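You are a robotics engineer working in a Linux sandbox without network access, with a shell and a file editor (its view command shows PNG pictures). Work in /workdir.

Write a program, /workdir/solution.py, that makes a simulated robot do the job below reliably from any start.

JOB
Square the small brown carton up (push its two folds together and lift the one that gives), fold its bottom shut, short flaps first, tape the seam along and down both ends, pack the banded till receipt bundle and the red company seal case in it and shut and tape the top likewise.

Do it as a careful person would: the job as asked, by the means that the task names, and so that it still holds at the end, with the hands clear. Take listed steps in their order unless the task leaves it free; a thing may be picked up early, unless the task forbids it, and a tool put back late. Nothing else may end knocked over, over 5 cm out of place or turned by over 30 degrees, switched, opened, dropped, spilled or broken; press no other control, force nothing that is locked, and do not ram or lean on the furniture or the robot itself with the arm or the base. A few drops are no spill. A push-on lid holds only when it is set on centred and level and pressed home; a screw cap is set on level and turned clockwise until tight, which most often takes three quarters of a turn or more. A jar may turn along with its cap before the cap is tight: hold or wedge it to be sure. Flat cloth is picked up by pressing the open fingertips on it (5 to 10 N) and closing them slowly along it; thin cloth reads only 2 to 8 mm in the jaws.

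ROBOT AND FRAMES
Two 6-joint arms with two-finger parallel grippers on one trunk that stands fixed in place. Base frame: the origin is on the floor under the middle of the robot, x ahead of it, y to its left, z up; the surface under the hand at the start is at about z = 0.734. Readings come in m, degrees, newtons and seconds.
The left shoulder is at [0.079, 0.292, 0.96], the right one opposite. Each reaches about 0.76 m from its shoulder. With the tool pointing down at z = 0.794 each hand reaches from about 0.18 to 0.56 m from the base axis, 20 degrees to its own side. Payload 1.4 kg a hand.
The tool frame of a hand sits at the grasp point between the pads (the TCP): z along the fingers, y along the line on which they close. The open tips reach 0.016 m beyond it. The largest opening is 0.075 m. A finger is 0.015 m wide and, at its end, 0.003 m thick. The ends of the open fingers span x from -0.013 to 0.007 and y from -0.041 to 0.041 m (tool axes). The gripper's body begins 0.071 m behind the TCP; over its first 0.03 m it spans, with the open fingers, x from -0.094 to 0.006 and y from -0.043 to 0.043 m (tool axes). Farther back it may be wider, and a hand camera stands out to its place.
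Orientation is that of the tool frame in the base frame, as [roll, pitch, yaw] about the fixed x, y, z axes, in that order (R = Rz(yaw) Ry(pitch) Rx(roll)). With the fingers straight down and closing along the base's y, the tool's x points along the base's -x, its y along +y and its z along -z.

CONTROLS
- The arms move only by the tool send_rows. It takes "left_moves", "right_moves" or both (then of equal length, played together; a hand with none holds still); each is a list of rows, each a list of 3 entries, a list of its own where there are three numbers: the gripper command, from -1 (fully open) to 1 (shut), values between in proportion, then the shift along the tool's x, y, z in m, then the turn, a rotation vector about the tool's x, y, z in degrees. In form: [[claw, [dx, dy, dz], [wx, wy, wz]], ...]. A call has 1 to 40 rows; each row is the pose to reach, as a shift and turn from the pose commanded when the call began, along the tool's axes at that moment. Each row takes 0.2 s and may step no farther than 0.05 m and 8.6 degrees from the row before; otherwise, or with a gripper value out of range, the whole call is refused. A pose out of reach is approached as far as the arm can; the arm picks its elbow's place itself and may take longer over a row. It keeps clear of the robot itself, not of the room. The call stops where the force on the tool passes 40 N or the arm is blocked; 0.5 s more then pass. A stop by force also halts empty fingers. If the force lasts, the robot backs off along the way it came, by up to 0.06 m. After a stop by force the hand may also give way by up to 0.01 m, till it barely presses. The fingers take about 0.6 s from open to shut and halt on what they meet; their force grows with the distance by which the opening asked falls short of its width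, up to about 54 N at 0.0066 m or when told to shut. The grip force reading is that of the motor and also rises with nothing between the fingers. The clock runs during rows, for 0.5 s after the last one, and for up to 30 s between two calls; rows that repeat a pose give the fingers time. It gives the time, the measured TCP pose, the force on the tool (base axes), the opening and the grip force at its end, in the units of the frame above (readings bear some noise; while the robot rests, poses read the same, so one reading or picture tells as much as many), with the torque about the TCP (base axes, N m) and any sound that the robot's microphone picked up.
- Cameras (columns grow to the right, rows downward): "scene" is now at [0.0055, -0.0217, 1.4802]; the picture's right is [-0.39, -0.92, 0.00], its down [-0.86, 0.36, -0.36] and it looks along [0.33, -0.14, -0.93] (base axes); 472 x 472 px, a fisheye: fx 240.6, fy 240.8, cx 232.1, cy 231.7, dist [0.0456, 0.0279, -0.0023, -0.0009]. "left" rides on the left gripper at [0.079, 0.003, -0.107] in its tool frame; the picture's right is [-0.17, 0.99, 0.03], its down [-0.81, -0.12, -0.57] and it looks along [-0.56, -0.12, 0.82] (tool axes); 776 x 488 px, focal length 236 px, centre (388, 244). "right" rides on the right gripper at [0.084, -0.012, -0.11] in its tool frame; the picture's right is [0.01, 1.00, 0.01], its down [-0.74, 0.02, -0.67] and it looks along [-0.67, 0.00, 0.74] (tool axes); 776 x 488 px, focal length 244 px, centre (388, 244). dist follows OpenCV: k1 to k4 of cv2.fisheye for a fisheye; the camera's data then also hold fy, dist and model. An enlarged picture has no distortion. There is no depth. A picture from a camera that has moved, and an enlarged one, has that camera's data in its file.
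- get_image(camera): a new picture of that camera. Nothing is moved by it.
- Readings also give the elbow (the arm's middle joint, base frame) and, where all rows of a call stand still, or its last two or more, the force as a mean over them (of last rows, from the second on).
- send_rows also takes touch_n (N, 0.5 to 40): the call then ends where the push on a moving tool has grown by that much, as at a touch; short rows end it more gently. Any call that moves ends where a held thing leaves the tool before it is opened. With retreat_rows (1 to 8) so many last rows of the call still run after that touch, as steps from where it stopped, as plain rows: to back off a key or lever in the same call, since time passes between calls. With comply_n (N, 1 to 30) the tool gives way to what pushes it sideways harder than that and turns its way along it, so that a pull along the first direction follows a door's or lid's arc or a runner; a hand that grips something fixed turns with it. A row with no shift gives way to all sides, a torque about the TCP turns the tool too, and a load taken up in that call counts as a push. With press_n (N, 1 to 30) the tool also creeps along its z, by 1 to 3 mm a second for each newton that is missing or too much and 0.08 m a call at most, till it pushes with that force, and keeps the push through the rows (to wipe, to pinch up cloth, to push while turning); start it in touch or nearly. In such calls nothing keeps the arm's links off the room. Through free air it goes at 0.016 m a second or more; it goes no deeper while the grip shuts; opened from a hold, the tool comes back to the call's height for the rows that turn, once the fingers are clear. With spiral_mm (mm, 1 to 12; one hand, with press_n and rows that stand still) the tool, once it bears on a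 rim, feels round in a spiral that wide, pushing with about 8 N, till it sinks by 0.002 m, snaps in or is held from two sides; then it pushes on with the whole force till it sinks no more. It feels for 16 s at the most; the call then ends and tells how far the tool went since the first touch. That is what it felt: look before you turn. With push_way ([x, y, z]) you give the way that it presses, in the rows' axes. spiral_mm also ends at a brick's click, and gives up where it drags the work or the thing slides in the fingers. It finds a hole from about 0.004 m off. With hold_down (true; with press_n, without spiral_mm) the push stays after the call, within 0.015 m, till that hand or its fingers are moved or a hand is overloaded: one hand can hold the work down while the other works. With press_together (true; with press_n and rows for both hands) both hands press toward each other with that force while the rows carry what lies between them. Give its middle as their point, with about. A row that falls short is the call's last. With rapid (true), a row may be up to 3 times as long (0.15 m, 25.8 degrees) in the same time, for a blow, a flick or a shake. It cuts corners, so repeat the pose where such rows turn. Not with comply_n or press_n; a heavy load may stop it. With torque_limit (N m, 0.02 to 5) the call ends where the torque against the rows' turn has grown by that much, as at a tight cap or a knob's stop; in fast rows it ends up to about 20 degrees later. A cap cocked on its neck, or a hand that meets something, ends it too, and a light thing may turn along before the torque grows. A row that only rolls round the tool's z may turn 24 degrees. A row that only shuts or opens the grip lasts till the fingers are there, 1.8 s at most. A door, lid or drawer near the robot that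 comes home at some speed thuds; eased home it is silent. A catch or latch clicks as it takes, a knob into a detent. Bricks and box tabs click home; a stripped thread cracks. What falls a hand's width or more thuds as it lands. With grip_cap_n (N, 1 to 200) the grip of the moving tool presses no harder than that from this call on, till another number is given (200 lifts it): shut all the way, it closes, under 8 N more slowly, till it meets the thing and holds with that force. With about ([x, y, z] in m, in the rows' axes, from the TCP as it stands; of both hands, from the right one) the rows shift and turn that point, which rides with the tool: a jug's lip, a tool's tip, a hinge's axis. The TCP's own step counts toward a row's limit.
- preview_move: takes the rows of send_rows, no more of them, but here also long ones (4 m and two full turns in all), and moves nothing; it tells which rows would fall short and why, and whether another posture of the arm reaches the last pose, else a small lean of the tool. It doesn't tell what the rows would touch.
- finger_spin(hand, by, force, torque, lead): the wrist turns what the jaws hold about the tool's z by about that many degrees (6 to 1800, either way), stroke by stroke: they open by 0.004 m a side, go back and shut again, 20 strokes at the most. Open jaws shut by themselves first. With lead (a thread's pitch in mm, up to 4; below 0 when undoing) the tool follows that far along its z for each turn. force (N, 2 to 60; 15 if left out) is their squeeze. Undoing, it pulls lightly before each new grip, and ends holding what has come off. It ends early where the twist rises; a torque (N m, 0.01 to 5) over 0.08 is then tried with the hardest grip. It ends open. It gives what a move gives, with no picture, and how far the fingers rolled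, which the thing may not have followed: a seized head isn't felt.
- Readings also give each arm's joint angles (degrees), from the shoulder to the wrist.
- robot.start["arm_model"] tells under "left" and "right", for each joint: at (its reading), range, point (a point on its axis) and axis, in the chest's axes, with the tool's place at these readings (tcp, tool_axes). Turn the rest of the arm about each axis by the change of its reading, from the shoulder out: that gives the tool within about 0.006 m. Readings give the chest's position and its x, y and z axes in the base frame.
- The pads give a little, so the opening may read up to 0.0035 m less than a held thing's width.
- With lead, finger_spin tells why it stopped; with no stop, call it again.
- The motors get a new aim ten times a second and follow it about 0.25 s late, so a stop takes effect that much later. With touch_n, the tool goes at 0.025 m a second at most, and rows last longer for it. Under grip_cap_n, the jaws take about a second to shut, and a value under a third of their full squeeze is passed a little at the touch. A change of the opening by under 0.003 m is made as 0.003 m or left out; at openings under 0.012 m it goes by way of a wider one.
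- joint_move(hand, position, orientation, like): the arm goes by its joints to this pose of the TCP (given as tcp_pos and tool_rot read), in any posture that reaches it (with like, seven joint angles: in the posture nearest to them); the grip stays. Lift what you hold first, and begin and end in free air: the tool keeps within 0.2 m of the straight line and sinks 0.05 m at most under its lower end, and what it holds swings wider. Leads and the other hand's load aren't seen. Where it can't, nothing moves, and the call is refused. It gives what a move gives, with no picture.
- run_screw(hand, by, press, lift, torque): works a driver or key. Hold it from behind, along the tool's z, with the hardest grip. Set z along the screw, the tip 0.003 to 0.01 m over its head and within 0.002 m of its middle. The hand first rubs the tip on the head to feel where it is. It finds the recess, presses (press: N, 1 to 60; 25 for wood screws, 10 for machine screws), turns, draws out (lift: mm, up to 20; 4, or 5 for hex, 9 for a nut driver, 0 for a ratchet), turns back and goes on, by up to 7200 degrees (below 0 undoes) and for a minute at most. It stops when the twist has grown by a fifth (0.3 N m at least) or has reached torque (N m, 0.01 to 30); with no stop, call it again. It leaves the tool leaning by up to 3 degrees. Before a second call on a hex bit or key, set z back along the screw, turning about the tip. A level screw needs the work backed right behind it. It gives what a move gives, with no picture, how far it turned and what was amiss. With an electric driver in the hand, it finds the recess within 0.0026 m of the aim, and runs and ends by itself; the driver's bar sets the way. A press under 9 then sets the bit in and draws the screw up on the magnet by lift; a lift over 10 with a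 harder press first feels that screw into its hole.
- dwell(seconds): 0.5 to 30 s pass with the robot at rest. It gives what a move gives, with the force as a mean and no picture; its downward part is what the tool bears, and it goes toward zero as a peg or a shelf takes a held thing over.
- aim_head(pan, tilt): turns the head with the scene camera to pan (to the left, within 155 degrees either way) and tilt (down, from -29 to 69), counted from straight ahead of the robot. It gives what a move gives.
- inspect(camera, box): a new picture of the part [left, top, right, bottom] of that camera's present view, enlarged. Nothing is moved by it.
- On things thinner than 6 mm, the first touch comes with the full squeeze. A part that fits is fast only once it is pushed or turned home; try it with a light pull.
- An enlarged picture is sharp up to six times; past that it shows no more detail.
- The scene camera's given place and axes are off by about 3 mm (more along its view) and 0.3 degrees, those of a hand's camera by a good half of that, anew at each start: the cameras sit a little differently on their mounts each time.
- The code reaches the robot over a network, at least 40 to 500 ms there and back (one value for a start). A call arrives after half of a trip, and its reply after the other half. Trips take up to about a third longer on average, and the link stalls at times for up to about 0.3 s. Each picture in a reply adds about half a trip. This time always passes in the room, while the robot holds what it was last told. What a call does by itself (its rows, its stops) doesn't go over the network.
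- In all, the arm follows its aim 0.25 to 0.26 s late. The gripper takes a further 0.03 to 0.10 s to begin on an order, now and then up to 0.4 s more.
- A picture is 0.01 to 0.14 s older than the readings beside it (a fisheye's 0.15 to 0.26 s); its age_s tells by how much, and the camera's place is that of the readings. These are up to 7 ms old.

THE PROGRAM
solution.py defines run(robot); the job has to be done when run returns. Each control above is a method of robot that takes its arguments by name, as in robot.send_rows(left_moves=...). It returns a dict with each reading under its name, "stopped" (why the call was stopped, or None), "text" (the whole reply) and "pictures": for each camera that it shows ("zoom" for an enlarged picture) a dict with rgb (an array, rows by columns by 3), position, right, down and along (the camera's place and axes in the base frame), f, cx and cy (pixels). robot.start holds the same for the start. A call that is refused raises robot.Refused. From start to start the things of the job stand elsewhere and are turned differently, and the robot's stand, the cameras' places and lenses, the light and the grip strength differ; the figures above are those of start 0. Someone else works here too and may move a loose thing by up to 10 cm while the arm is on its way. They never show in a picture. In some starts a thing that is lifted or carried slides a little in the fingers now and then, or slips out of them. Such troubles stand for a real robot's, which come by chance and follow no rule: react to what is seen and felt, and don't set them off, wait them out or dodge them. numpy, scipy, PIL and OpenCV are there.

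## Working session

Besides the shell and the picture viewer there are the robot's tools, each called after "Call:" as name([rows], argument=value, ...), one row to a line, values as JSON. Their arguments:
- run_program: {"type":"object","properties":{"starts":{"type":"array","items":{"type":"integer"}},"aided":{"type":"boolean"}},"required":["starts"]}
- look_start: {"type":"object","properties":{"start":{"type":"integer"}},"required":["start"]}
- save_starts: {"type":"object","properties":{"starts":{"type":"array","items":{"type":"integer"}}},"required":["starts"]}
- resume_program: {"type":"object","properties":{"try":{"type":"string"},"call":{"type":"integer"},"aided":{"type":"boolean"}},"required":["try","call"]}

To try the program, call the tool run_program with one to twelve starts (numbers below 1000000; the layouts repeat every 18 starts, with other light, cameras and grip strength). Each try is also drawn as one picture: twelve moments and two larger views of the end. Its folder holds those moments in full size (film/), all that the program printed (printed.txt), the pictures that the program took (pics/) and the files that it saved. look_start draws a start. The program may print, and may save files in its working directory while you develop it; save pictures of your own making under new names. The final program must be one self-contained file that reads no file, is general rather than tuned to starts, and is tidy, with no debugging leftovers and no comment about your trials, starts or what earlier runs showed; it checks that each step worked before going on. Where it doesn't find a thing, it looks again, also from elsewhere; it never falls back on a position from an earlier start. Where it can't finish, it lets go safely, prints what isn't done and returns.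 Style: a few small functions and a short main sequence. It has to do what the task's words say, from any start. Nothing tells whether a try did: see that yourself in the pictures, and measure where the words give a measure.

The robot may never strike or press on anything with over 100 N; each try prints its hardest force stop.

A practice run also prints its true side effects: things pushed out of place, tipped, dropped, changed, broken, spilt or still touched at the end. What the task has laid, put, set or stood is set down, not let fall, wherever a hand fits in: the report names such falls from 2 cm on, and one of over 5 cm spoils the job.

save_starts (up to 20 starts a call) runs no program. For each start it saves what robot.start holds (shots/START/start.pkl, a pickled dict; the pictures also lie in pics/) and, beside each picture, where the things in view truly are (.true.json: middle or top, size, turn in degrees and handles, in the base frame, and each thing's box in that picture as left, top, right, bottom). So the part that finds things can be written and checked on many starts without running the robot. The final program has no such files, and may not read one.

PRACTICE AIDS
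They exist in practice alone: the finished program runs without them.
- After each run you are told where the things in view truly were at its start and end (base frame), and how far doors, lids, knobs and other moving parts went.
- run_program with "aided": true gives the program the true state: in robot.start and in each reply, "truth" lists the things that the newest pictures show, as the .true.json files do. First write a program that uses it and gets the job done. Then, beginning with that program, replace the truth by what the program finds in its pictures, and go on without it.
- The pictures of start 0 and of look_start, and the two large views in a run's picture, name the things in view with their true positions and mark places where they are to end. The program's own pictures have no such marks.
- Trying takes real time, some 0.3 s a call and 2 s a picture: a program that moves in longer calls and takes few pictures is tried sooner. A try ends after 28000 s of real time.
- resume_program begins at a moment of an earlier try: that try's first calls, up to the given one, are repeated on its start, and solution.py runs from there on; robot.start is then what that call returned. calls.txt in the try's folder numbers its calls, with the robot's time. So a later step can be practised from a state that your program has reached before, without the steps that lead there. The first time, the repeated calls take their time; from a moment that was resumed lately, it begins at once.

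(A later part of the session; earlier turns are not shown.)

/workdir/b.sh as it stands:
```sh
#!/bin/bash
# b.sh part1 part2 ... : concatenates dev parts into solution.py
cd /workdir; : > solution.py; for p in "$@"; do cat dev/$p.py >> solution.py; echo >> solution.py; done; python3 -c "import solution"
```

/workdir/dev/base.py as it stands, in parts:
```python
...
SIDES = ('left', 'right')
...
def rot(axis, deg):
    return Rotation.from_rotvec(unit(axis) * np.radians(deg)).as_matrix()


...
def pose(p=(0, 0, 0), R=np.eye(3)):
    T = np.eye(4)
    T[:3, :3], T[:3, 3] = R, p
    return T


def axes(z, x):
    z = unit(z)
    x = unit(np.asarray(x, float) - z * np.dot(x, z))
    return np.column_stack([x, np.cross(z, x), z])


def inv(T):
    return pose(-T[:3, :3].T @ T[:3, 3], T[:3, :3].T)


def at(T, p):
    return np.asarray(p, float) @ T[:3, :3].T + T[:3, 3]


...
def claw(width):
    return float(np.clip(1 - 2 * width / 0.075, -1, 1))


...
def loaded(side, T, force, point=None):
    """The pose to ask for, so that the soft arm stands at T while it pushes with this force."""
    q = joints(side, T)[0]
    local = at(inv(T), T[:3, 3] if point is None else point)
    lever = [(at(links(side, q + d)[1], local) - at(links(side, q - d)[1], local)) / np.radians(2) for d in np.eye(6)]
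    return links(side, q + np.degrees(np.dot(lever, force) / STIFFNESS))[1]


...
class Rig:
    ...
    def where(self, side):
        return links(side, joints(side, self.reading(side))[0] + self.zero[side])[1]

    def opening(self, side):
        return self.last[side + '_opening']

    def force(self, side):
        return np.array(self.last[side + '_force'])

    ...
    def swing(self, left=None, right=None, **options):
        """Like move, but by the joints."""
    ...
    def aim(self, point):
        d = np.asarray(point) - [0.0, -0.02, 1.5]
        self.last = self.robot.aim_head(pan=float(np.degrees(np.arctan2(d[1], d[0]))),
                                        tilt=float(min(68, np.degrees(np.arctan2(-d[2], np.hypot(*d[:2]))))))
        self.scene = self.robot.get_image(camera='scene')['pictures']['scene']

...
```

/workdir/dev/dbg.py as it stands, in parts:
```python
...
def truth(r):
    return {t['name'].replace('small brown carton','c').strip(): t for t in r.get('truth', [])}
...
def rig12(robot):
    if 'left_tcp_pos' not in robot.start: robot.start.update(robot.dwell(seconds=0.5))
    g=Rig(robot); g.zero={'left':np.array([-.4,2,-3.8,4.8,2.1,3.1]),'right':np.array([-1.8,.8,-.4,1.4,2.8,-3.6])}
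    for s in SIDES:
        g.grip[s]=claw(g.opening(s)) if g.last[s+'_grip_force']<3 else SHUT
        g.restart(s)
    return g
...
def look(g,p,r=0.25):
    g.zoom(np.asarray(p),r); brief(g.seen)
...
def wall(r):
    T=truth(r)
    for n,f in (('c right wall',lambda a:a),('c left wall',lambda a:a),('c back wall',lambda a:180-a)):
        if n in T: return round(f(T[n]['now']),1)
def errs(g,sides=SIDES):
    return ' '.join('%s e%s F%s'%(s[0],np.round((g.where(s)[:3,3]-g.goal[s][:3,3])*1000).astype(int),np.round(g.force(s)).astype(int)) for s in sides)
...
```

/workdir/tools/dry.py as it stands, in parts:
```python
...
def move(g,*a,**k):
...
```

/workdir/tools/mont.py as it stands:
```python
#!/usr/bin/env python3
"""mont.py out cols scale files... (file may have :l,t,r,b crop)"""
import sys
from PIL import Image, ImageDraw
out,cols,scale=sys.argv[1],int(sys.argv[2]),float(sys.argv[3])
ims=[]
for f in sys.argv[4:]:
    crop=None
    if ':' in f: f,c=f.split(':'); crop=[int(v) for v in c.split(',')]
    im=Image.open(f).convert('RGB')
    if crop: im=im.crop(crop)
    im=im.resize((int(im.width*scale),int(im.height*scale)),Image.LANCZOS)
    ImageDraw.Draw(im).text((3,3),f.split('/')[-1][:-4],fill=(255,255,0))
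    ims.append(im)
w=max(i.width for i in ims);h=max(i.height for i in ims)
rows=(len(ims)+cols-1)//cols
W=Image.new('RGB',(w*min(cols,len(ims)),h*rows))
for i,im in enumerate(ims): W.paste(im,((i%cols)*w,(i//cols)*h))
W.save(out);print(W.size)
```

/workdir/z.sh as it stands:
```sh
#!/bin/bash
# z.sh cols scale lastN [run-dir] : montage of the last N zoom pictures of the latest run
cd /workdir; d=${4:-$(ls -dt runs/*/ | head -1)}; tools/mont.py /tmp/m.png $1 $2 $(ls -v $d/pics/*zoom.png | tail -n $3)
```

```bash
cd /workdir && cat > dev/e19.py <<'EOF'
def pad(side,p,n,tilt,op,F=(0,0,0),beta=0):
    """outer finger's pad edge at p, pushing along n"""
    w=np.cross(Z,n); w=w*np.sign(w@X)
    R=rot(np.cross(Z,w),-beta)@rot(np.cross(n,Z),tilt)@axes(-Z,-w)
    return loaded(side,pose(p-R[:,2]*.016+R[:,1]*np.sign(R[:,1]@n)*op/2,R),F,p)
def run(robot):
    g=rig12(robot); C=pose([.396,0,.736],rot(Z,-90)); u,v=C[:3,0],C[:3,1]; mid=at(C,[.075,0,0])
    if hasattr(robot,'aim_head'): g.aim(mid)
    for (lt,lo,lh),(rt,ro,rh) in [((45,0,.001),(30,.03,.002)),((30,.03,.001),(30,.03,.002)),((30,.03,.001),(30,.03,.009)),((30,.03,.004),(30,.03,.009)),((45,0,.001),(45,.012,.007)),((45,0,.001),(15,.06,.002))]:
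        L=lambda o,h=0,F=0: pad('left',at(C,[-.105-o,0,lh+h]),u,lt,lo,u*F-Z*F*.1)
        R=lambda o,h=0,F=0: pad('right',at(C,[.255+o,0,rh+h]),-u,rt,ro,-u*F)
        g.swing(L(.015,.03),R(.015,.03),grips=dict(left=claw(lo),right=claw(ro)))
        g.move([L(.015),L(0)],[R(.015),R(0)],speed=.05); print((lt,lo,lh),(rt,ro,rh),errs(g)); 
        for F,h in ((5,0),(10,0),(13,.005),(13,.012),(13,.022)):
            g.move(L(0,0,F),R(0,h,F),speed=.05); t=truth(g.last).get('c',{})
            print('  ',F,h,wall(g.last),t.get('tilt'),*[(at(inv(C)@g.where(s),[0,sg*o/2,.016])*1000).round() for s,o,sg in (('left',lo,1),('right',ro,-1))],g.force('right').round())
            if (wall(g.last) or 0)>8: break
        look(g,mid)
        g.move([L(0),L(.015),L(.015,.03)],[R(0),R(.015),R(.015,.03)],speed=.05)
        t=truth(g.last).get('c')
        if t: C=pose([*t['centre'][:2],.736],rot(Z,t['yaw'])); u,v=C[:3,0],C[:3,1]; print('free',wall(g.last))
EOF
./b.sh base dbg gunlib e19 && python3 tools/dry.py | head -3 | cut -c1-400
```

```text
L336 m [16, 17] hh 247 body 155 low 29; L337 m [44, 46] hh 331 body 155 low 0; (45, 0, 0.001) (30, 0.03, 0.002) 
L339 m [41, 52] hh 296 body 154 low 1;    5 0 None None [-86.  -6.   4.] [227. -12.  11.] [0 0 0]
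L339 m [38, 49] hh 264 body 152 low 7;    10 0 None None [-72.  -5.  15.] [207. -17.  18.] [0 0 0]
```

Call:
run_program(starts=[12], aided=true)

```text
start 12: the program ran to its end; ended at 87 s after 58 calls; force stops 0; side effects: none; picture: runs/044_start12/film.png
truly, at the start (base frame, m): small brown carton middle [0.396, 0.0, 0.738], turned -90.0 degrees; banded till receipt bundle middle [0.459, 0.316, 0.761], turned 58.0 degrees; small brown carton inside top [0.352, 0.0, 0.815], turned -90.0 degrees; red company seal case middle [0.366, 0.337, 0.755], turned 81.0 degrees; red tape gun middle [0.381, -0.451, 0.765], turned 17.0 degrees; small brown carton right wall middle [0.397, -0.18, 0.741], turned to 2.0 degrees (shut 90.0, open 0.0); small brown carton right bottom flap middle [0.312, -0.18, 0.741], turned to -0.0 degrees (shut 90.0, open 0.0); small brown carton right top flap middle [0.482, -0.18, 0.741], turned to -0.0 degrees (shut 90.0, open 0.0); small brown carton back wall middle [0.397, -0.15, 0.747], turned to 178.0 degrees (shut 90.0, open 0.0); small brown carton back bottom flap middle [0.308, -0.15, 0.747], turned to 0.0 degrees (shut 90.0, open 0.0); small brown carton back top flap middle [0.486, -0.149, 0.747], turned to 0.0 degrees (shut 90.0, open 0.0); outgoing goods tray middle [0.437, 0.282, 0.742], turned 104.0 degrees
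truly, at the end (base frame, m): small brown carton middle [0.39, 0.063, 0.738], turned -85.0 degrees; banded till receipt bundle middle [0.454, 0.338, 0.761], turned 51.0 degrees; small brown carton inside top [0.346, 0.059, 0.815], turned -85.0 degrees; red company seal case middle [0.365, 0.369, 0.755], turned 74.0 degrees; small brown carton left wall middle [0.388, 0.093, 0.745], turned to 2.0 degrees (shut 90.0, open 0.0); small brown carton left top flap middle [0.472, 0.101, 0.745], turned to 0.1 degrees (shut 90.0, open 0.0); small brown carton front top flap middle [0.479, 0.071, 0.738], turned to 0.0 degrees (shut 90.0, open 0.0); small brown carton left bottom flap middle [0.303, 0.085, 0.745], turned to 0.0 degrees (shut 90.0, open 0.0); small brown carton front bottom flap middle [0.302, 0.055, 0.738], turned to 0.0 degrees (shut 90.0, open 0.0); small brown carton right wall middle [0.407, -0.116, 0.741], turned to 2.0 degrees (shut 90.0, open 0.0); small brown carton right bottom flap middle [0.322, -0.124, 0.741], turned to 0.0 degrees (shut 90.0, open 0.0); small brown carton back wall middle [0.404, -0.086, 0.747], turned to 178.0 degrees (shut 90.0, open 0.0); small brown carton right top flap middle [0.492, -0.108, 0.741], turned to 0.2 degrees (shut 90.0, open 0.0); small brown carton back bottom flap middle [0.316, -0.094, 0.747], turned to 0.1 degrees (shut 90.0, open 0.0); small brown carton back top flap middle [0.493, -0.078, 0.747], turned to 0.2 degrees (shut 90.0, open 0.0); outgoing goods tray middle [0.428, 0.307, 0.742], turned 96.0 degrees
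truly, parts that move: small brown carton right wall turns from 90 (shut) to 0 (open) degrees: 2 at the start, 2 to 2 on the way, 2 at the end; small brown carton right bottom flap turns from 90 (shut) to 0 (open) degrees: -0 at the start, -0 to -0 on the way, 0 at the end; small brown carton right top flap turns from 90 (shut) to 0 (open) degrees: -0 at the start, -0 to 0.2 on the way, 0.2 at the end; small brown carton back wall turns from 90 (shut) to 0 (open) degrees: 178 at the start, 178 to 178 on the way, 178 at the end; small brown carton back bottom flap turns from 90 (shut) to 0 (open) degrees: 0 at the start, 0 to 0.1 on the way, 0.1 at the end; small brown carton back top flap turns from 90 (shut) to 0 (open) degrees: 0 at the start, 0 to 0.2 on the way, 0.2 at the end; small brown carton left wall turns from 90 (shut) to 0 (open) degrees: 2 at the start, 2 to 2 on the way, 2 at the end; small brown carton left bottom flap turns from 90 (shut) to 0 (open) degrees: 0 at the start, 0 to 0 on the way, 0 at the end
0.001) (30, 0.03, 0.002) l e[1 0 1] F[-7  3  3] r e[ 0  0 -1] F[ 5 -3 -1]
   5 0 2.0 0 [-103.    3.    3.] [253.  -4.   1.] [ 4. -5. -0.]
   10 0 2.0 0 [-100.    4.    4.] [251.  -5.   1.] [  3. -11.  -0.]
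   13 0.005 2.0 0 [-99.   4.   4.] [250.  -7.   5.] [  4. -14.  -4.]
   13 0.012 2.0 2 [-99.   5.   4.] [250.  -9.  12.] [  1. -13.  -4.]
   13 0.022 2.0 4 [-99.   5.   4.] [250.  -7.  24.] [ -1. -11.  -6.]
   T: c [0.396, 0.0, 0.744] y-91.0 t4 BBF=0 FBF=0 LBF=0 RBF=-0 RW=2
free 2.0
(30, 0.03, 0.001) (30, 0.03, 0.009) l e[ 0  0 -1] F[-7  3  4] r e[-1 -1 -2] F[ 6 -1 -1]
   5 0 2.0 0 [-103.    1.    1.] [254.  -2.   7.] [ 4. -6. -1.]
   10 0 2.0 0 [-101.    2.    2.] [252.  -3.   8.] [  5. -12.  -1.]
   13 0.005 2.0 0 [-100.    3.    3.] [251.  -3.  13.] [  7. -13.  -4.]
   13 0.012 2.0 2 [-100.    3.    3.] [251.  -4.  20.] [  2. -13.  -5.]
   13 0.022 2.0 4 [-100.    4.    3.] [250.  -0.  32.] [  1. -12.  -4.]
   T: c [0.401, 0.001, 0.745] y-91.0 t4 BBF=0 FBF=0 LBF=0 RBF=-0 RW=2
free 2.0
(30, 0.03, 0.004) (30, 0.03, 0.009) l e[1 0 1] F[-7  2  3] r e[-2 -1 -2] F[ 4 -3 -2]
   5 0 2.0 0 [-103.    3.    6.] [254.  -4.   8.] [ 3. -6. -1.]
   10 0 2.0 0 [-101.    4.    7.] [252.  -3.   8.] [  4. -11.  -0.]
   13 0.005 2.0 0 [-99.   4.   8.] [251.  -3.  11.] [  6. -13.  -4.]
   13 0.012 2.0 1 [-99.   4.   8.] [251.  -4.  18.] [  3. -12.  -4.]
   13 0.022 2.0 4 [-99.   4.   8.] [251.  -4.  32.] [ -1. -12.  -3.]
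   T: c [0.4, 0.003, 0.745] y-90.0 t4 BBF=0 FBF=0 LBF=0 RBF=-0 RW=2
free 2.0
(45, 0, 0.001) (45, 0.012, 0.007) l e[-7  2 -1] F[-4  2  4] r e[-2 -1 -3] F[ 6 -5 -5]
   5 0 2.0 0 [-105.   -6.    1.] [255.  -2.   3.] [ 4. -8. -2.]
   10 0 2.0 0 [-104.   -5.    1.] [253.  -2.   4.] [  8. -12.  -2.]
   13 0.005 2.0 1 [-102.   -3.    0.] [253.  -0.   9.] [  8. -15.  -5.]
   13 0.012 2.0 2 [-102.   -2.    0.] [252.   0.  17.] [  8. -15.  -5.]
   13 0.022 2.0 3 [-102.   -2.    0.] [252.  -2.  26.] [  6. -13.  -4.]
   T: c [0.404, 0.004, 0.744] y-90.0 t3 BBF=0 FBF=0 LBF=0 RBF=-0 RW=2
free 2.0
(45, 0, 0.001) (15, 0.06, 0.002) l e[2 0 1] F[-4  2  3] r e[ 0 -1 -1] F[0 0 4]
   5 0 2.0 0 [-102.    2.    4.] [254.   0.   1.] [-2. -6.  3.]
   10 0 2.0 0 [-76.  -2.  17.] [213.  -3.   7.] [-4. -2.  2.]
   13 0.005 2.0 1 [-69.  -4.  22.] [197.  -6.  12.] [ 2. -2. -5.]
   13 0.012 2.0 2 [-69.  -4.  22.] [196.   1.  23.] [ 1. -2. -4.]
   13 0.022 2.0 4 [-69.  -4.  22.] [195.  -1.  32.] [-0. -2. -5.]
   T: c [0.39, 0.063, 0.745] y-85.0 t4 BBF=0 FBF=0 LBF=0 RBF=-0 RW=2
free 2.0
```

```bash
cd /workdir && for r in 008 009; do sed -n '/^def run/,$p' runs/${r}_start12/solution.py; cut -c1-150 runs/${r}_start12/printed.txt | head -40; done
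```

```text
def run(robot):
    g=rig12(robot)
    C=pose([0.396,0,0.736],rot(Z,-90)); u,v=C[:3,0],C[:3,1]
    g.aim([0.4,-0.05,0.8]); mid=at(C,[0.05,0,0.05])
    L=lambda a,h,t=50: tip(at(C,[a,0,h]),u*np.sin(np.radians(t))-Z*np.cos(np.radians(t)),-v)
    R=lambda a,h,t=45: tip(at(C,[a,0,h]),-u*np.sin(np.radians(t))-Z*np.cos(np.radians(t)),-v)
    print(joints('left',L(-0.11,0)),joints('right',R(0.27,0)),joints('right',R(0.1,0.13)))
    g.swing(left=L(-0.115,0.08),right=R(0.27,0.08),grips=dict(left=SHUT,right=SHUT)); show(g,'above')
    g.move(left=L(-0.115,0.01),right=R(0.27,0.01),speed=0.08); show(g,'near')
    g.move(left=L(-0.115,-0.002),right=R(0.27,0.001),speed=0.03); show(g,'down'); look(g,mid)
    g.move(left=L(-0.103,-0.002),right=R(0.248,0.001),speed=0.03); show(g,'push'); look(g,mid)
    def arc(a):
        r=np.interp(a,[0,40],[0.143,0.13]); a=np.radians(a); return R(0.105+r*np.cos(a),0.001+r*np.sin(a))
    for a0,a1 in ((0,20),(20,50),(50,90)):
        g.move(right=[arc(a) for a in np.arange(a0+5,a1+1,5)],speed=0.05); show(g,'arc%d'%a1); look(g,mid)
    g.move(right=[arc(a) for a in np.arange(85,60,-5)]+[R(0.26,0.12)],speed=0.08); look(g,mid)
    robot.dwell(seconds=10); look(g,mid)

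(array([ -7.5719,  50.1458, 107.2197,  13.7097, -49.4082, -11.6842]), np.float64(0.6856375815627767)) (array([-14.5408,  53.9124,  95.0512,  45.1304, 
above l t8 p [0.3953 0.1268 0.8248] err [-0.7 -0.5 -1.5] [ 0.9  0.2 -0. ] F [1.  1.  2.1] op 0.0 40.2 
above r t8 p [ 0.3954 -0.2824  0.827 ] err [-0.6 -1.1 -0.3] [-0.5  0.1  0.2] F [-0.7 -1.1  3.4] op 0.0 39.7 
near l t10 p [0.3925 0.1261 0.7535] err [-3.5 -1.1 -2.7] [ 0.4  0.9 -0. ] F [-3.3 -0.4  3.8] op 0.0 40.4 
near r t10 p [ 0.3948 -0.2815  0.756 ] err [-1.2 -0.2 -1.3] [-0.2  0.5  0. ] F [ 0.2 -1.8  2.7] op 0.0 40.2 
down l t11 p [0.396  0.1256 0.7448] err [-0.  -1.7  0.5] [0.2 0.1 0.1] F [-5.8  0.1  4.3] op 0.0 40.2 
down r t11 p [ 0.3965 -0.2819  0.7476] err [ 0.5 -0.5 -0.7] [-0.2 -0.1 -0.1] F [-2.  -1.6  3. ] op 0.0 39.8 
   T: c [0.396, 0.0, 0.738] y-90.0 t0 LW=2 RW=2 RTF=-0 LTF=0 LBF=0 BW=178 RBF=-0 BTF=0 FTF=0 FBF=0 BBF=0
push l t13 p [0.397  0.1187 0.7443] err [1.  3.4 0.1] [0.4 0.  0.4] F [0.2 3.6 2.7] op 0.0 40.3 
push r t13 p [ 0.3958 -0.2665  0.7462] err [-0.2 -7.2 -2.1] [-0.5 -0.1 -0.3] F [ 6.4 -7.9 -3.6] op 0.0 40.3 
   T: c [0.397, 0.002, 0.738] y-90.0 t0 RW=2 LW=2 BW=178 RTF=-0 LTF=0 LBF=0 RBF=-0 BTF=0 FTF=0 BBF=0 FBF=0
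arc20 l t16 p [0.3972 0.1188 0.7442] err [ 1.2  3.5 -0.1] [0.4 0.1 0.5] F [0.6 4.5 3.6] op 0.0 40.4 
arc20 r t16 p [ 0.401  -0.2624  0.7886] err [  5.  -17.9  -6.4] [-2.5 -1.9 -0.4] F [  6.8 -10.5  -3.9] op 0.0 40.0 
   T: c [0.399, 0.003, 0.75] y-89.0 t7 RW=2 LW=2 BW=178 RTF=-0 LTF=0 LBF=0 RBF=-0 BTF=0 FTF=0 FBF=0 BBF=0
arc50 l t19 p [0.3983 0.1242 0.7441] err [ 2.3  8.9 -0.2] [0.7 0.8 1.6] F [-0.2  8.1  4.6] op 0.0 40.1 
arc50 r t19 p [ 0.4102 -0.243   0.8393] err [ 14.2 -43.1  -8.6] [-7.6 -4.3 -1.7] F [  4.6 -17.3  -0.2] op 0.0 39.4 
   T: c [0.402, 0.011, 0.765] y-88.0 t15 LW=2 RW=2 BW=178 RTF=-0 LTF=0 LBF=0 RBF=-0 BTF=0 FTF=0 FBF=0 BBF=0
arc90 l t23 p [0.3974 0.1357 0.7438] err [ 1.4 20.4 -0.5] [1.3 2.9 3.3] F [ 0.  14.9  8. ] op 0.0 40.3 
arc90 r t23 p [ 0.4605 -0.207   0.8751] err [ 64.5 -90.7  -3.2] [-16.  -15.2  -8.1] F [  8.5 -27.6   8. ] op 0.0 39.6 
   T: c [0.418, 0.027, 0.775] y-79.0 t21 LW=2 RW=2 BW=178 LTF=0 RBF=-0 RTF=-0 LBF=0 FTF=0 BBF=0 BTF=0 FBF=0
   T: c [0.398, -0.002, 0.738] y-90.0 t0 LW=2 LTF=0 LBF=0 FTF=0 FBF=0 RW=2 BW=178 RTF=-0 RBF=-0 BTF=0 BBF=0
   T: c [0.398, -0.002, 0.738] y-90.0 t0 LW=2 LTF=0 LBF=0 FTF=0 FBF=0 RW=2 BW=178 RTF=-0 RBF=-0 BTF=0 BBF=0
def run(robot):
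    g=rig12(robot)
    C=pose([0.396,0,0.736],rot(Z,-90)); u,v=C[:3,0],C[:3,1]
    g.aim([0.4,-0.05,0.8]); mid=at(C,[0.05,0,0.05])
    L=lambda a,h,t=45: tip(at(C,[a,0,h]),u*np.sin(np.radians(t))-Z*np.cos(np.radians(t)),-v)
    R=lambda a,h,t=55: tip(at(C,[a,0,h]),-u*np.sin(np.radians(t))-Z*np.cos(np.radians(t)),-v)
    g.swing(left=L(-0.115,0.08),right=R(0.27,0.08),grips=dict(left=SHUT,right=SHUT))
    look(g,mid)
    for h in (0.005,0.007,0.009,0.011,0.013):
        C[:2,3]=truth(g.last)['c']['centre'][:2]
        g.move(left=L(-0.112,0.01),right=R(0.267,0.015),speed=0.08)
        g.move(left=L(-0.112,-0.001),right=R(0.267,h),speed=0.03)
        g.move(left=L(-0.104,-0.001),right=R(0.254,h),speed=0.02); print(h,'touch',errs(g),wall(g.last)); rec(g)
        for s in SIDES: robot.inspect(camera=s,box=[340,170,470,250])
        look(g,mid)
        g.move(left=L(-0.095,0.001),right=R(0.232,h+0.015),speed=0.03); print(h,'push',errs(g),wall(g.last)); rec(g)
        g.move(left=L(-0.09,0.003),right=R(0.22,h+0.04),speed=0.03); print(h,'lift',errs(g),wall(g.last)); rec(g)
        if wall(g.last)>5: break
        g.move(left=L(-0.104,0),right=R(0.25,h+0.004),speed=0.05)
    look(g,mid)

   T: c [0.396, 0.0, 0.738] y-90.0 t0 LW=2 RW=2 LBF=0 LTF=0 BW=178 RTF=-0 RBF=-0 gun [0.381, -0.451, 0.765] y17.0 t0 BTF=0 FBF=0 FTF=0 BBF=0
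0.005 touch l e[0 2 0] F[-1  2  3] r e[-1 -3 -5] F[ 7 -6 -5] 2.0
   T: c [0.397, 0.001, 0.738] y-90.0 t0 LW=2 RW=2 BW=178 RTF=-0 LBF=0 LTF=0 RBF=-0 BTF=0 FBF=0 FTF=0 BBF=0
0.005 push l e[ 0 10 -2] F[0 8 4] r e[  7 -22 -11] F[  6 -14  -4] 2.0
0.005 lift l e[ 0 15 -4] F[ 1 11  2] r e[ 11 -30 -12] F[  7 -15  -4] 2.0
0.007 touch l e[2 2 0] F[-2  3  3] r e[-2 -3 -6] F[ 6 -6 -6] 2.0
   T: c [0.398, 0.003, 0.738] y-89.0 t0 LW=2 RW=2 BW=178 LTF=0 RTF=-0 RBF=-0 LBF=0 FTF=0 BTF=0 BBF=0 FBF=0
0.007 push l e[ 2 10 -2] F[-2  9  2] r e[  5 -23 -12] F[  7 -14  -5] 2.0
0.007 lift l e[ 2 16 -3] F[-1  9  1] r e[ 11 -30 -11] F[  7 -16  -4] 2.0
0.009 touch l e[3 2 1] F[-4  2  3] r e[-2 -4 -4] F[ 5 -6 -4] 2.0
   T: c [0.398, 0.005, 0.738] y-89.0 t0 LW=2 RW=2 LTF=0 BW=178 RBF=-0 RTF=-0 LBF=0 FTF=0 BBF=0 BTF=0 FBF=0
0.009 push l e[ 6 11 -2] F[0 7 2] r e[  6 -22  -9] F[  7 -12  -5] 2.2
0.009 lift l e[ 6 15 -3] F[ 4 10  1] r e[  9 -28 -12] F[  6 -15  -4] 13.6
   T: c [0.401, 0.007, 0.738] y-88.0 t0 LW=14 RW=14 LTF=0 BW=166 RTF=-0 LBF=0 RBF=-0 FTF=0 BTF=0 BBF=0 FBF=0
```

```bash
cd /workdir && cat > dev/e19.py <<'EOF'
def pad(side,p,n,tilt,op,F=(0,0,0),beta=0):
    """outer finger's pad edge at p, pushing along n"""
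    w=np.cross(Z,n); w=w*np.sign(w@X)
    R=rot(np.cross(Z,w),-beta)@rot(np.cross(n,Z),tilt)@axes(-Z,-w)
    return loaded(side,pose(p-R[:,2]*.016+R[:,1]*np.sign(R[:,1]@n)*op/2,R),F,p)
def run(robot):
    g=rig12(robot); C=pose([.396,0,.736],rot(Z,-90)); u,v=C[:3,0],C[:3,1]; mid=at(C,[.075,0,0])
    if hasattr(robot,'aim_head'): g.aim(mid)
    for (lt,lo),(rt,ro) in [((52,0),(52,.012)),((52,0),(52,.009)),((52,0),(52,.003)),((52,0),(52,.006))]:
        L=lambda o,h=0,F=0,N=0: pad('left',at(C,[-.107-o,0,.002+h]),u,lt,lo,u*F-Z*N)
        R=lambda o,h=0,F=0,N=0: pad('right',at(C,[.257+o+ro*.6,0,.002+h]),-u,rt,ro,-u*F-Z*N)
        g.swing(L(.015,.03),R(.015,.03),grips=dict(left=claw(lo),right=claw(ro)))
        g.move([L(.015),L(.015,N=2),L(0,N=2)],[R(.015),R(.015,N=2),R(0,N=2)],speed=.05); print((lt,lo),(rt,ro),errs(g),g.opening('right')); 
        for F,h in ((6,0),(8,.03),(11,.03),(14,.03),(17,.03),(20,.03)):
            g.move(L(0,0,F,2),R(0,h,F,2 if h==0 else F*.1),speed=.04); t=truth(g.last).get('c',{})
            print('  ',F,h,wall(g.last),t.get('tilt'),*[(at(inv(C)@g.where(s),[0,sg*o/2,.016])*1000).round() for s,o,sg in (('left',lo,1),('right',ro,-1))],g.force('right').round(),g.opening('right'))
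            if F==8 and hasattr(robot,'inspect'):
                for s in SIDES: robot.inspect(camera=s,box=[360,170,450,260])
            if (wall(g.last) or 0)>5: break
        g.move([L(0,F=6),L(0),L(.015),L(.015,.03)],[R(0,F=6),R(0),R(.015),R(.015,.03)],speed=.05)
        t=truth(g.last).get('c')
        if t: C=pose([*t['centre'][:2],.736],rot(Z,t['yaw'])); u,v=C[:3,0],C[:3,1]; print('free',wall(g.last))
EOF
./b.sh base dbg gunlib e19 && python3 tools/dry.py | head -3 | cut -c1-400
```

```text
L336 m [17, 17] hh 247 body 156 low 30; L337 m [36, 31] hh 368 body 156 low -7; (52, 0) (52, 0.012)  0.02
L339 m [35, 36] hh 333 body 156 low -6;    6 0 None None [-90.  -7.   5.] [242.  -8.  12.] [0 0 0] 0.02
L339 m [34, 33] hh 323 body 153 low 3;    8 0.03 None None [-85.  -6.  10.] [235.  -7.  54.] [0 0 0] 0.02
```

Call:
run_program(starts=[12], aided=true)

```text
start 12: the program ran to its end; ended at 71 s after 48 calls; force stops 0; side effects: returns right is still touched; returns back is still touched; picture: runs/045_start12/film.png
truly, at the start (base frame, m): small brown carton middle [0.396, 0.0, 0.738], turned -90.0 degrees; banded till receipt bundle middle [0.459, 0.316, 0.761], turned 58.0 degrees; small brown carton inside top [0.352, 0.0, 0.815], turned -90.0 degrees; red company seal case middle [0.366, 0.337, 0.755], turned 81.0 degrees; red tape gun middle [0.381, -0.451, 0.765], turned 17.0 degrees; small brown carton right wall middle [0.397, -0.18, 0.741], turned to 2.0 degrees (shut 90.0, open 0.0); small brown carton right bottom flap middle [0.312, -0.18, 0.741], turned to -0.0 degrees (shut 90.0, open 0.0); small brown carton right top flap middle [0.482, -0.18, 0.741], turned to -0.0 degrees (shut 90.0, open 0.0); small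 brown carton back wall middle [0.397, -0.15, 0.747], turned to 178.0 degrees (shut 90.0, open 0.0); small brown carton back bottom flap middle [0.308, -0.15, 0.747], turned to 0.0 degrees (shut 90.0, open 0.0); small brown carton back top flap middle [0.486, -0.149, 0.747], turned to 0.0 degrees (shut 90.0, open 0.0); outgoing goods tray middle [0.437, 0.282, 0.742], turned 104.0 degrees
truly, at the end (base frame, m): small brown carton middle [0.423, -0.07, 0.745], turned -91.0 degrees; banded till receipt bundle middle [0.46, 0.319, 0.761], turned 58.0 degrees; small brown carton inside top [0.379, -0.064, 0.822], turned -91.0 degrees; red company seal case middle [0.368, 0.341, 0.755], turned 81.0 degrees; small brown carton right wall middle [0.422, -0.249, 0.761], turned to 2.0 degrees (shut 90.0, open 0.0); small brown carton back wall middle [0.422, -0.219, 0.765], turned to 178.0 degrees (shut 90.0, open 0.0); small brown carton right top flap middle [0.507, -0.25, 0.761], turned to -0.0 degrees (shut 90.0, open 0.0); small brown carton left wall middle [0.424, -0.039, 0.75], turned to 2.0 degrees (shut 90.0, open 0.0); small brown carton right bottom flap middle [0.337, -0.248, 0.761], turned to -0.0 degrees (shut 90.0, open 0.0); small brown carton back top flap middle [0.511, -0.22, 0.765], turned to 0.0 degrees (shut 90.0, open 0.0); small brown carton left bottom flap middle [0.339, -0.038, 0.75], turned to 0.0 degrees (shut 90.0, open 0.0); small brown carton back bottom flap middle [0.333, -0.218, 0.765], turned to 0.0 degrees (shut 90.0, open 0.0); red tape gun middle [0.375, -0.485, 0.765], turned 6.0 degrees; small brown carton left top flap middle [0.509, -0.04, 0.75], turned to -0.6 degrees (shut 90.0, open 0.0); small brown carton front bottom flap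 middle [0.335, -0.069, 0.745], turned to -0.0 degrees (shut 90.0, open 0.0); small brown carton front top flap middle [0.512, -0.071, 0.746], turned to 1.0 degrees (shut 90.0, open 0.0)
truly, parts that move: small brown carton right wall turns from 90 (shut) to 0 (open) degrees: 2 at the start, 2 to 2 on the way, 2 at the end; small brown carton right bottom flap turns from 90 (shut) to 0 (open) degrees: -0 at the start, -0 to -0 on the way, -0 at the end; small brown carton right top flap turns from 90 (shut) to 0 (open) degrees: -0 at the start, -0 to -0 on the way, -0 at the end; small brown carton back wall turns from 90 (shut) to 0 (open) degrees: 178 at the start, 178 to 178 on the way, 178 at the end; small brown carton back bottom flap turns from 90 (shut) to 0 (open) degrees: 0 at the start, 0 to 0 on the way, 0 at the end; small brown carton back top flap turns from 90 (shut) to 0 (open) degrees: 0 at the start, 0 to 0 on the way, 0 at the end; small brown carton left wall turns from 90 (shut) to 0 (open) degrees: 2 at the start, 2 to 2 on the way, 2 at the end; small brown carton left bottom flap turns from 90 (shut) to 0 (open) degrees: 0 at the start, 0 to 0 on the way, 0 at the end
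(52, 0) (52, 0.012) l e[ 0 -1  2] F[2 1 3] r e[ 3 -6  4] F[ 7 -7 -1] 0.012
   6 0 2.0 0 [-103.   -2.   -0.] [257.  -4.   2.] [ 1. -5. -1.] 0.012
   8 0.03 2.0 5 [-102.   -2.   -0.] [253.  -4.  33.] [ 6. -8. -4.] 0.012
   11 0.03 2.0 5 [-101.   -2.    0.] [251.  -6.  34.] [  4. -10.  -4.] 0.0124
   14 0.03 2.0 6 [-100.   -2.    1.] [249.  -7.  34.] [  2. -12.  -2.] 0.0128
   17 0.03 2.0 6 [-99.  -1.   1.] [247.  -9.  36.] [  3. -14.  -1.] 0.0132
   20 0.03 2.0 6 [-99.  -1.   2.] [246.  -9.  37.] [  1. -16.   1.] 0.0136
free 2.0
(52, 0) (52, 0.009) l e[3 1 2] F[1 1 4] r e[ 3  1 28] F[ 5 -5  3] 0.0124
   6 0 2.0 3 [-102.   -2.   -0.] [252.   3.  19.] [ 0. -5.  4.] 0.0124
   8 0.03 2.0 6 [-101.   -2.   -1.] [250.   0.  37.] [  5. -10.  -3.] 0.012
   11 0.03 2.0 6 [-101.   -3.   -0.] [249.   0.  37.] [  7. -13.  -2.] 0.0116
   14 0.03 2.0 6 [-100.   -3.    1.] [248.  -0.  37.] [  2. -12.  -0.] 0.0116
   17 0.03 2.0 6 [-99.  -3.   1.] [247.  -0.  37.] [  1. -15.   2.] 0.0116
   20 0.03 2.0 6 [-98.  -3.   1.] [247.  -1.  37.] [  3. -18.   2.] 0.0116
free 2.0
(52, 0) (52, 0.003) l e[4 6 3] F[-4  4  5] r e[ 5  1 31] F[ 5 -8  6] 0.0104
   6 0 2.0 3 [-102.   -1.   -1.] [251.   5.  20.] [-0. -7.  4.] 0.0104
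   8 0.03 2.0 5 [-102.   -2.   -0.] [249.   4.  38.] [  5. -11.  -3.] 0.01
   11 0.03 2.0 6 [-101.   -2.   -0.] [248.   3.  37.] [  8. -14.  -1.] 0.01
   14 0.03 2.0 6 [-101.   -2.    0.] [247.   3.  37.] [  7. -17.  -1.] 0.01
   17 0.03 2.0 5 [-100.   -2.    1.] [246.   3.  37.] [  5. -19.   0.] 0.01
   20 0.03 2.0 5 [-99.  -2.   2.] [245.   2.  37.] [  4. -21.   3.] 0.01
free 2.0
(52, 0) (52, 0.006) l e[ 4 -2  4] F[-4  2  3] r e[ 3  1 29] F[ 8 -7  6] 0.0092
   6 0 2.0 4 [-100.   -1.    1.] [257.   2.  24.] [ 3. -8.  8.] 0.0088
   8 0.03 2.0 4 [-100.   -0.    1.] [255.   0.  32.] [  8. -12.  -4.] 0.0088
   11 0.03 2.0 5 [-99.  -0.   2.] [254.  -1.  32.] [  6. -14.  -2.] 0.0088
   14 0.03 2.0 5 [-99.  -1.   2.] [253.  -1.  32.] [  5. -16.  -1.] 0.0088
   17 0.03 2.0 5 [-98.  -2.   3.] [252.  -2.  31.] [  3. -16.  -0.] 0.0088
   20 0.03 2.0 5 [-98.  -2.   3.] [251.  -2.  31.] [ -1. -17.   3.] 0.0088
free 2.0
```

```bash
cd /workdir && ./z.sh 4 0.65 8
```

```text
(2016, 634)
```

View /tmp/m.png

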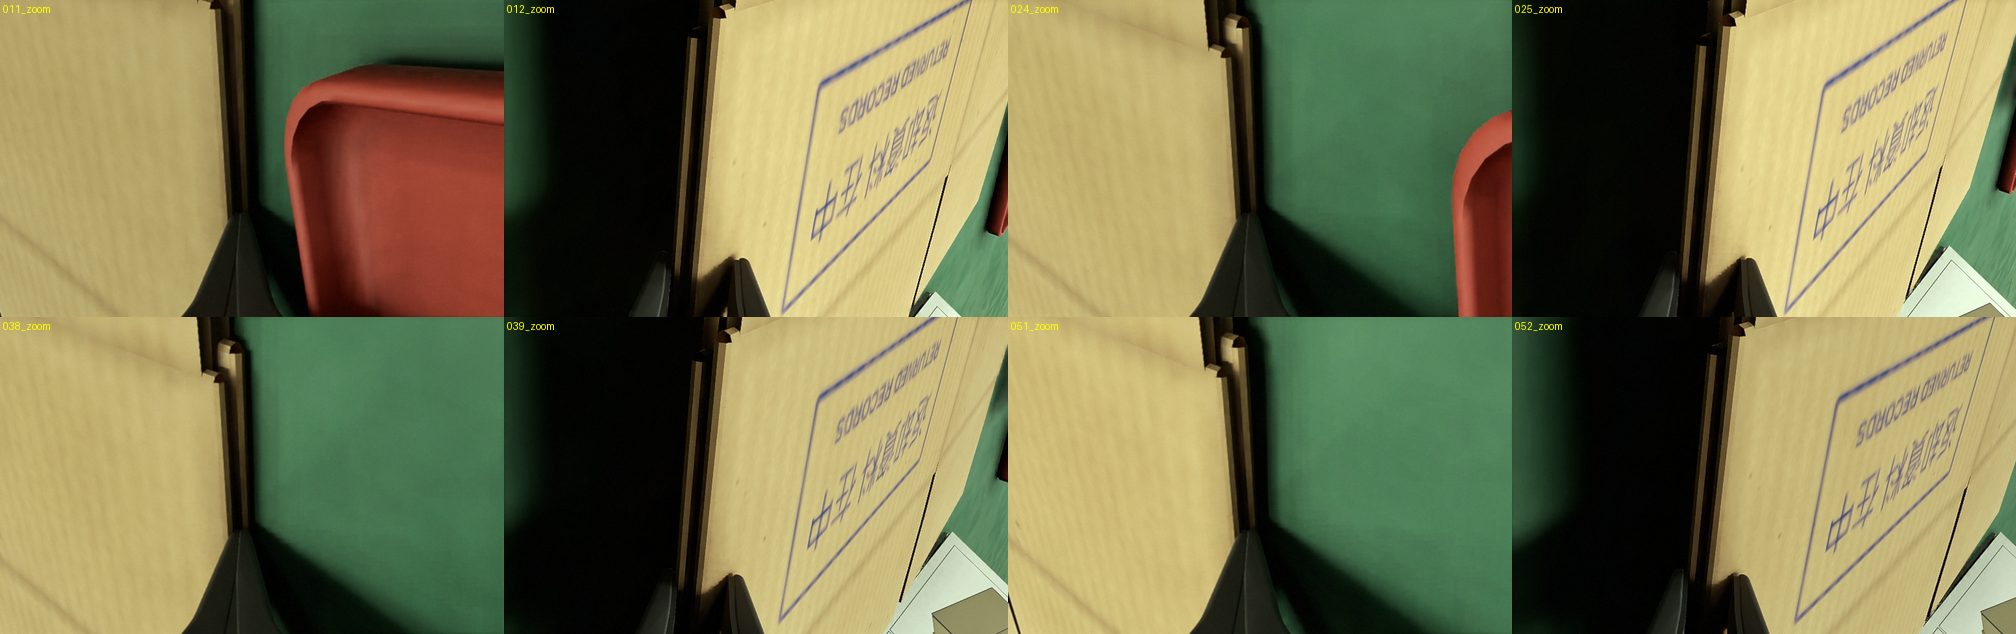

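```bash
cd /workdir && sed -i 's/in \[((52,0),(52,.012)).*\]:$/in [((52,0),(52,0)),((52,0),(52,.003)),((52,0),(52,.007)),((45,0),(52,.005))]:/; s/R(0,F=6),R(0),/R(0,.01,F=6),R(0,.003),/' dev/e19.py && ./b.sh base dbg gunlib e19 && grep -n "for (lt" dev/e19.py
```

```text
9:    for (lt,lo),(rt,ro) in [((52,0),(52,0)),((52,0),(52,.003)),((52,0),(52,.007)),((45,0),(52,.005))]:
```

Call:
resume_program(try="045_start12", call=2, aided=true)

```text
start 12: the program ran to its end; ended at 67 s after 44 calls; force stops 0; side effects: none; picture: runs/046_start12/film.png
truly, at the start (base frame, m): small brown carton middle [0.396, 0.0, 0.738], turned -90.0 degrees; banded till receipt bundle middle [0.459, 0.316, 0.761], turned 58.0 degrees; small brown carton inside top [0.352, 0.0, 0.815], turned -90.0 degrees; red company seal case middle [0.366, 0.337, 0.755], turned 81.0 degrees; red tape gun middle [0.381, -0.451, 0.765], turned 17.0 degrees; small brown carton right wall middle [0.397, -0.18, 0.741], turned to 2.0 degrees (shut 90.0, open 0.0); small brown carton right bottom flap middle [0.312, -0.18, 0.741], turned to -0.0 degrees (shut 90.0, open 0.0); small brown carton right top flap middle [0.482, -0.18, 0.741], turned to -0.0 degrees (shut 90.0, open 0.0); small brown carton back wall middle [0.397, -0.15, 0.747], turned to 178.0 degrees (shut 90.0, open 0.0); small brown carton back bottom flap middle [0.308, -0.15, 0.747], turned to 0.0 degrees (shut 90.0, open 0.0); small brown carton back top flap middle [0.486, -0.149, 0.747], turned to 0.0 degrees (shut 90.0, open 0.0); outgoing goods tray middle [0.437, 0.282, 0.742], turned 104.0 degrees
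truly, at the end (base frame, m): small brown carton middle [0.394, -0.003, 0.738], turned -86.0 degrees; banded till receipt bundle middle [0.459, 0.318, 0.761], turned 58.0 degrees; small brown carton inside top [0.35, -0.006, 0.815], turned -86.0 degrees; red company seal case middle [0.366, 0.339, 0.755], turned 81.0 degrees; small brown carton left wall middle [0.392, 0.027, 0.745], turned to 2.0 degrees (shut 90.0, open 0.0); small brown carton right wall middle [0.406, -0.183, 0.741], turned to 2.0 degrees (shut 90.0, open 0.0); small brown carton left bottom flap middle [0.307, 0.021, 0.745], turned to 0.0 degrees (shut 90.0, open 0.0); small brown carton left top flap middle [0.477, 0.033, 0.745], turned to 0.0 degrees (shut 90.0, open 0.0); small brown carton back wall middle [0.404, -0.153, 0.747], turned to 178.0 degrees (shut 90.0, open 0.0); small brown carton right bottom flap middle [0.321, -0.188, 0.741], turned to 0.0 degrees (shut 90.0, open 0.0); red tape gun middle [0.381, -0.451, 0.765], turned 17.0 degrees; small brown carton front bottom flap middle [0.306, -0.009, 0.738], turned to 0.0 degrees (shut 90.0, open 0.0); small brown carton back top flap middle [0.493, -0.147, 0.747], turned to 0.0 degrees (shut 90.0, open 0.0); small brown carton front top flap middle [0.483, 0.003, 0.738], turned to 0.1 degrees (shut 90.0, open 0.0); small brown carton back bottom flap middle [0.315, -0.159, 0.747], turned to 0.0 degrees (shut 90.0, open 0.0); outgoing goods tray middle [0.437, 0.284, 0.742], turned 103.0 degrees
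truly, parts that move: small brown carton right wall turns from 90 (shut) to 0 (open) degrees: 2 at the start, 2 to 13.7 on the way, 2 at the end; small brown carton right bottom flap turns from 90 (shut) to 0 (open) degrees: -0 at the start, -0 to -0 on the way, 0 at the end; small brown carton right top flap turns from 90 (shut) to 0 (open) degrees: -0 at the start, -0 to -0 on the way, -0 at the end; small brown carton back wall turns from 90 (shut) to 0 (open) degrees: 178 at the start, 166.3 to 178 on the way, 178 at the end; small brown carton back bottom flap turns from 90 (shut) to 0 (open) degrees: 0 at the start, 0 to 0 on the way, 0 at the end; small brown carton back top flap turns from 90 (shut) to 0 (open) degrees: 0 at the start, 0 to 0 on the way, 0 at the end; small brown carton left wall turns from 90 (shut) to 0 (open) degrees: 2 at the start, 2 to 13.7 on the way, 2 at the end; small brown carton left bottom flap turns from 90 (shut) to 0 (open) degrees: 0 at the start, 0 to 0 on the way, 0 at the end
(52, 0) (52, 0) l e[ 1 -1  3] F[1 1 4] r e[ 3 -5  4] F[  6 -10   0] 0.0
   6 0 2.0 0 [-106.   -0.   -1.] [255.   1.  -1.] [ 4. -8. -1.] 0.0
   8 0.03 2.0 4 [-106.   -0.   -1.] [253.  -2.  27.] [  8. -10.  -4.] 0.0
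   11 0.03 2.0 4 [-105.   -0.   -1.] [252.  -3.  28.] [  4. -12.  -3.] 0.0
   14 0.03 2.0 4 [-104.   -0.    0.] [251.  -4.  28.] [  3. -14.  -2.] 0.0
   17 0.03 2.0 4 [-103.   -0.    0.] [250.  -4.  28.] [  1. -16.  -0.] 0.0
   20 0.03 2.0 5 [-103.   -1.    1.] [250.  -5.  29.] [  3. -19.   0.] 0.0
free 2.0
(52, 0) (52, 0.003) l e[-1  0  3] F[0 2 3] r e[ 1 -5  5] F[ 6 -7 -1] 0.004
   6 0 2.0 0 [-107.   -3.   -1.] [258.  -0.   1.] [ 4. -7. -0.] 0.0036
   8 0.03 2.2 4 [-107.   -3.   -1.] [256.  -2.  29.] [  7. -10.  -4.] 0.0036
   11 0.03 4.1 3 [-106.   -2.   -0.] [255.  -3.  29.] [  5. -12.  -3.] 0.0036
   14 0.03 13.2 0 [-105.   -2.    0.] [252.  -5.  31.] [  1. -12.  -2.] 0.0032
free 2.0
(52, 0) (52, 0.007) l e[-1 -1  4] F[1 1 4] r e[ 3 -5  4] F[ 6 -8  0] 0.006
   6 0 2.0 0 [-106.   -3.   -1.] [261.   1.   0.] [ 3. -7. -1.] 0.0056
   8 0.03 2.0 0 [-92.  -7.   8.] [238.  -7.  41.] [ 6. -4. -4.] 0.006
   11 0.03 2.0 0 [-84.  -7.  15.] [230.  -8.  46.] [ 6. -3. -3.] 0.006
   14 0.03 2.0 0 [-77.  -9.  20.] [221. -11.  52.] [ 2. -2. -1.] 0.006
   17 0.03 2.0 0 [-70.  -7.  27.] [214. -11.  57.] [ 3. -2. -0.] 0.006
   20 0.03 2.0 0 [-63.  -9.  33.] [205. -14.  62.] [ 1. -2.  2.] 0.006
free 2.0
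(45, 0) (52, 0.005) l e[-4  6  2] F[-4  6  8] r e[ 2 -6  5] F[ 7 -8 -1] 0.006
   6 0 2.0 0 [-106.   -2.   -1.] [258.  -0.  -1.] [ 6. -8. -1.] 0.0056
   8 0.03 2.6 4 [-105.   -1.    0.] [257.  -1.  29.] [  9. -10.  -4.] 0.0056
   11 0.03 3.8 4 [-105.   -1.    1.] [256.  -2.  29.] [  7. -12.  -2.] 0.0056
   14 0.03 13.7 0 [-104.   -1.    1.] [253.  -5.  30.] [  5. -14.  -1.] 0.0056
free 2.0
```

```bash
cd /workdir
python3 tools/layouts.py; python3 -c "
import cv2; a=cv2.imread('/tmp/m.png'); print(a.shape)"
```

```text
(1485, 1752, 3)
```

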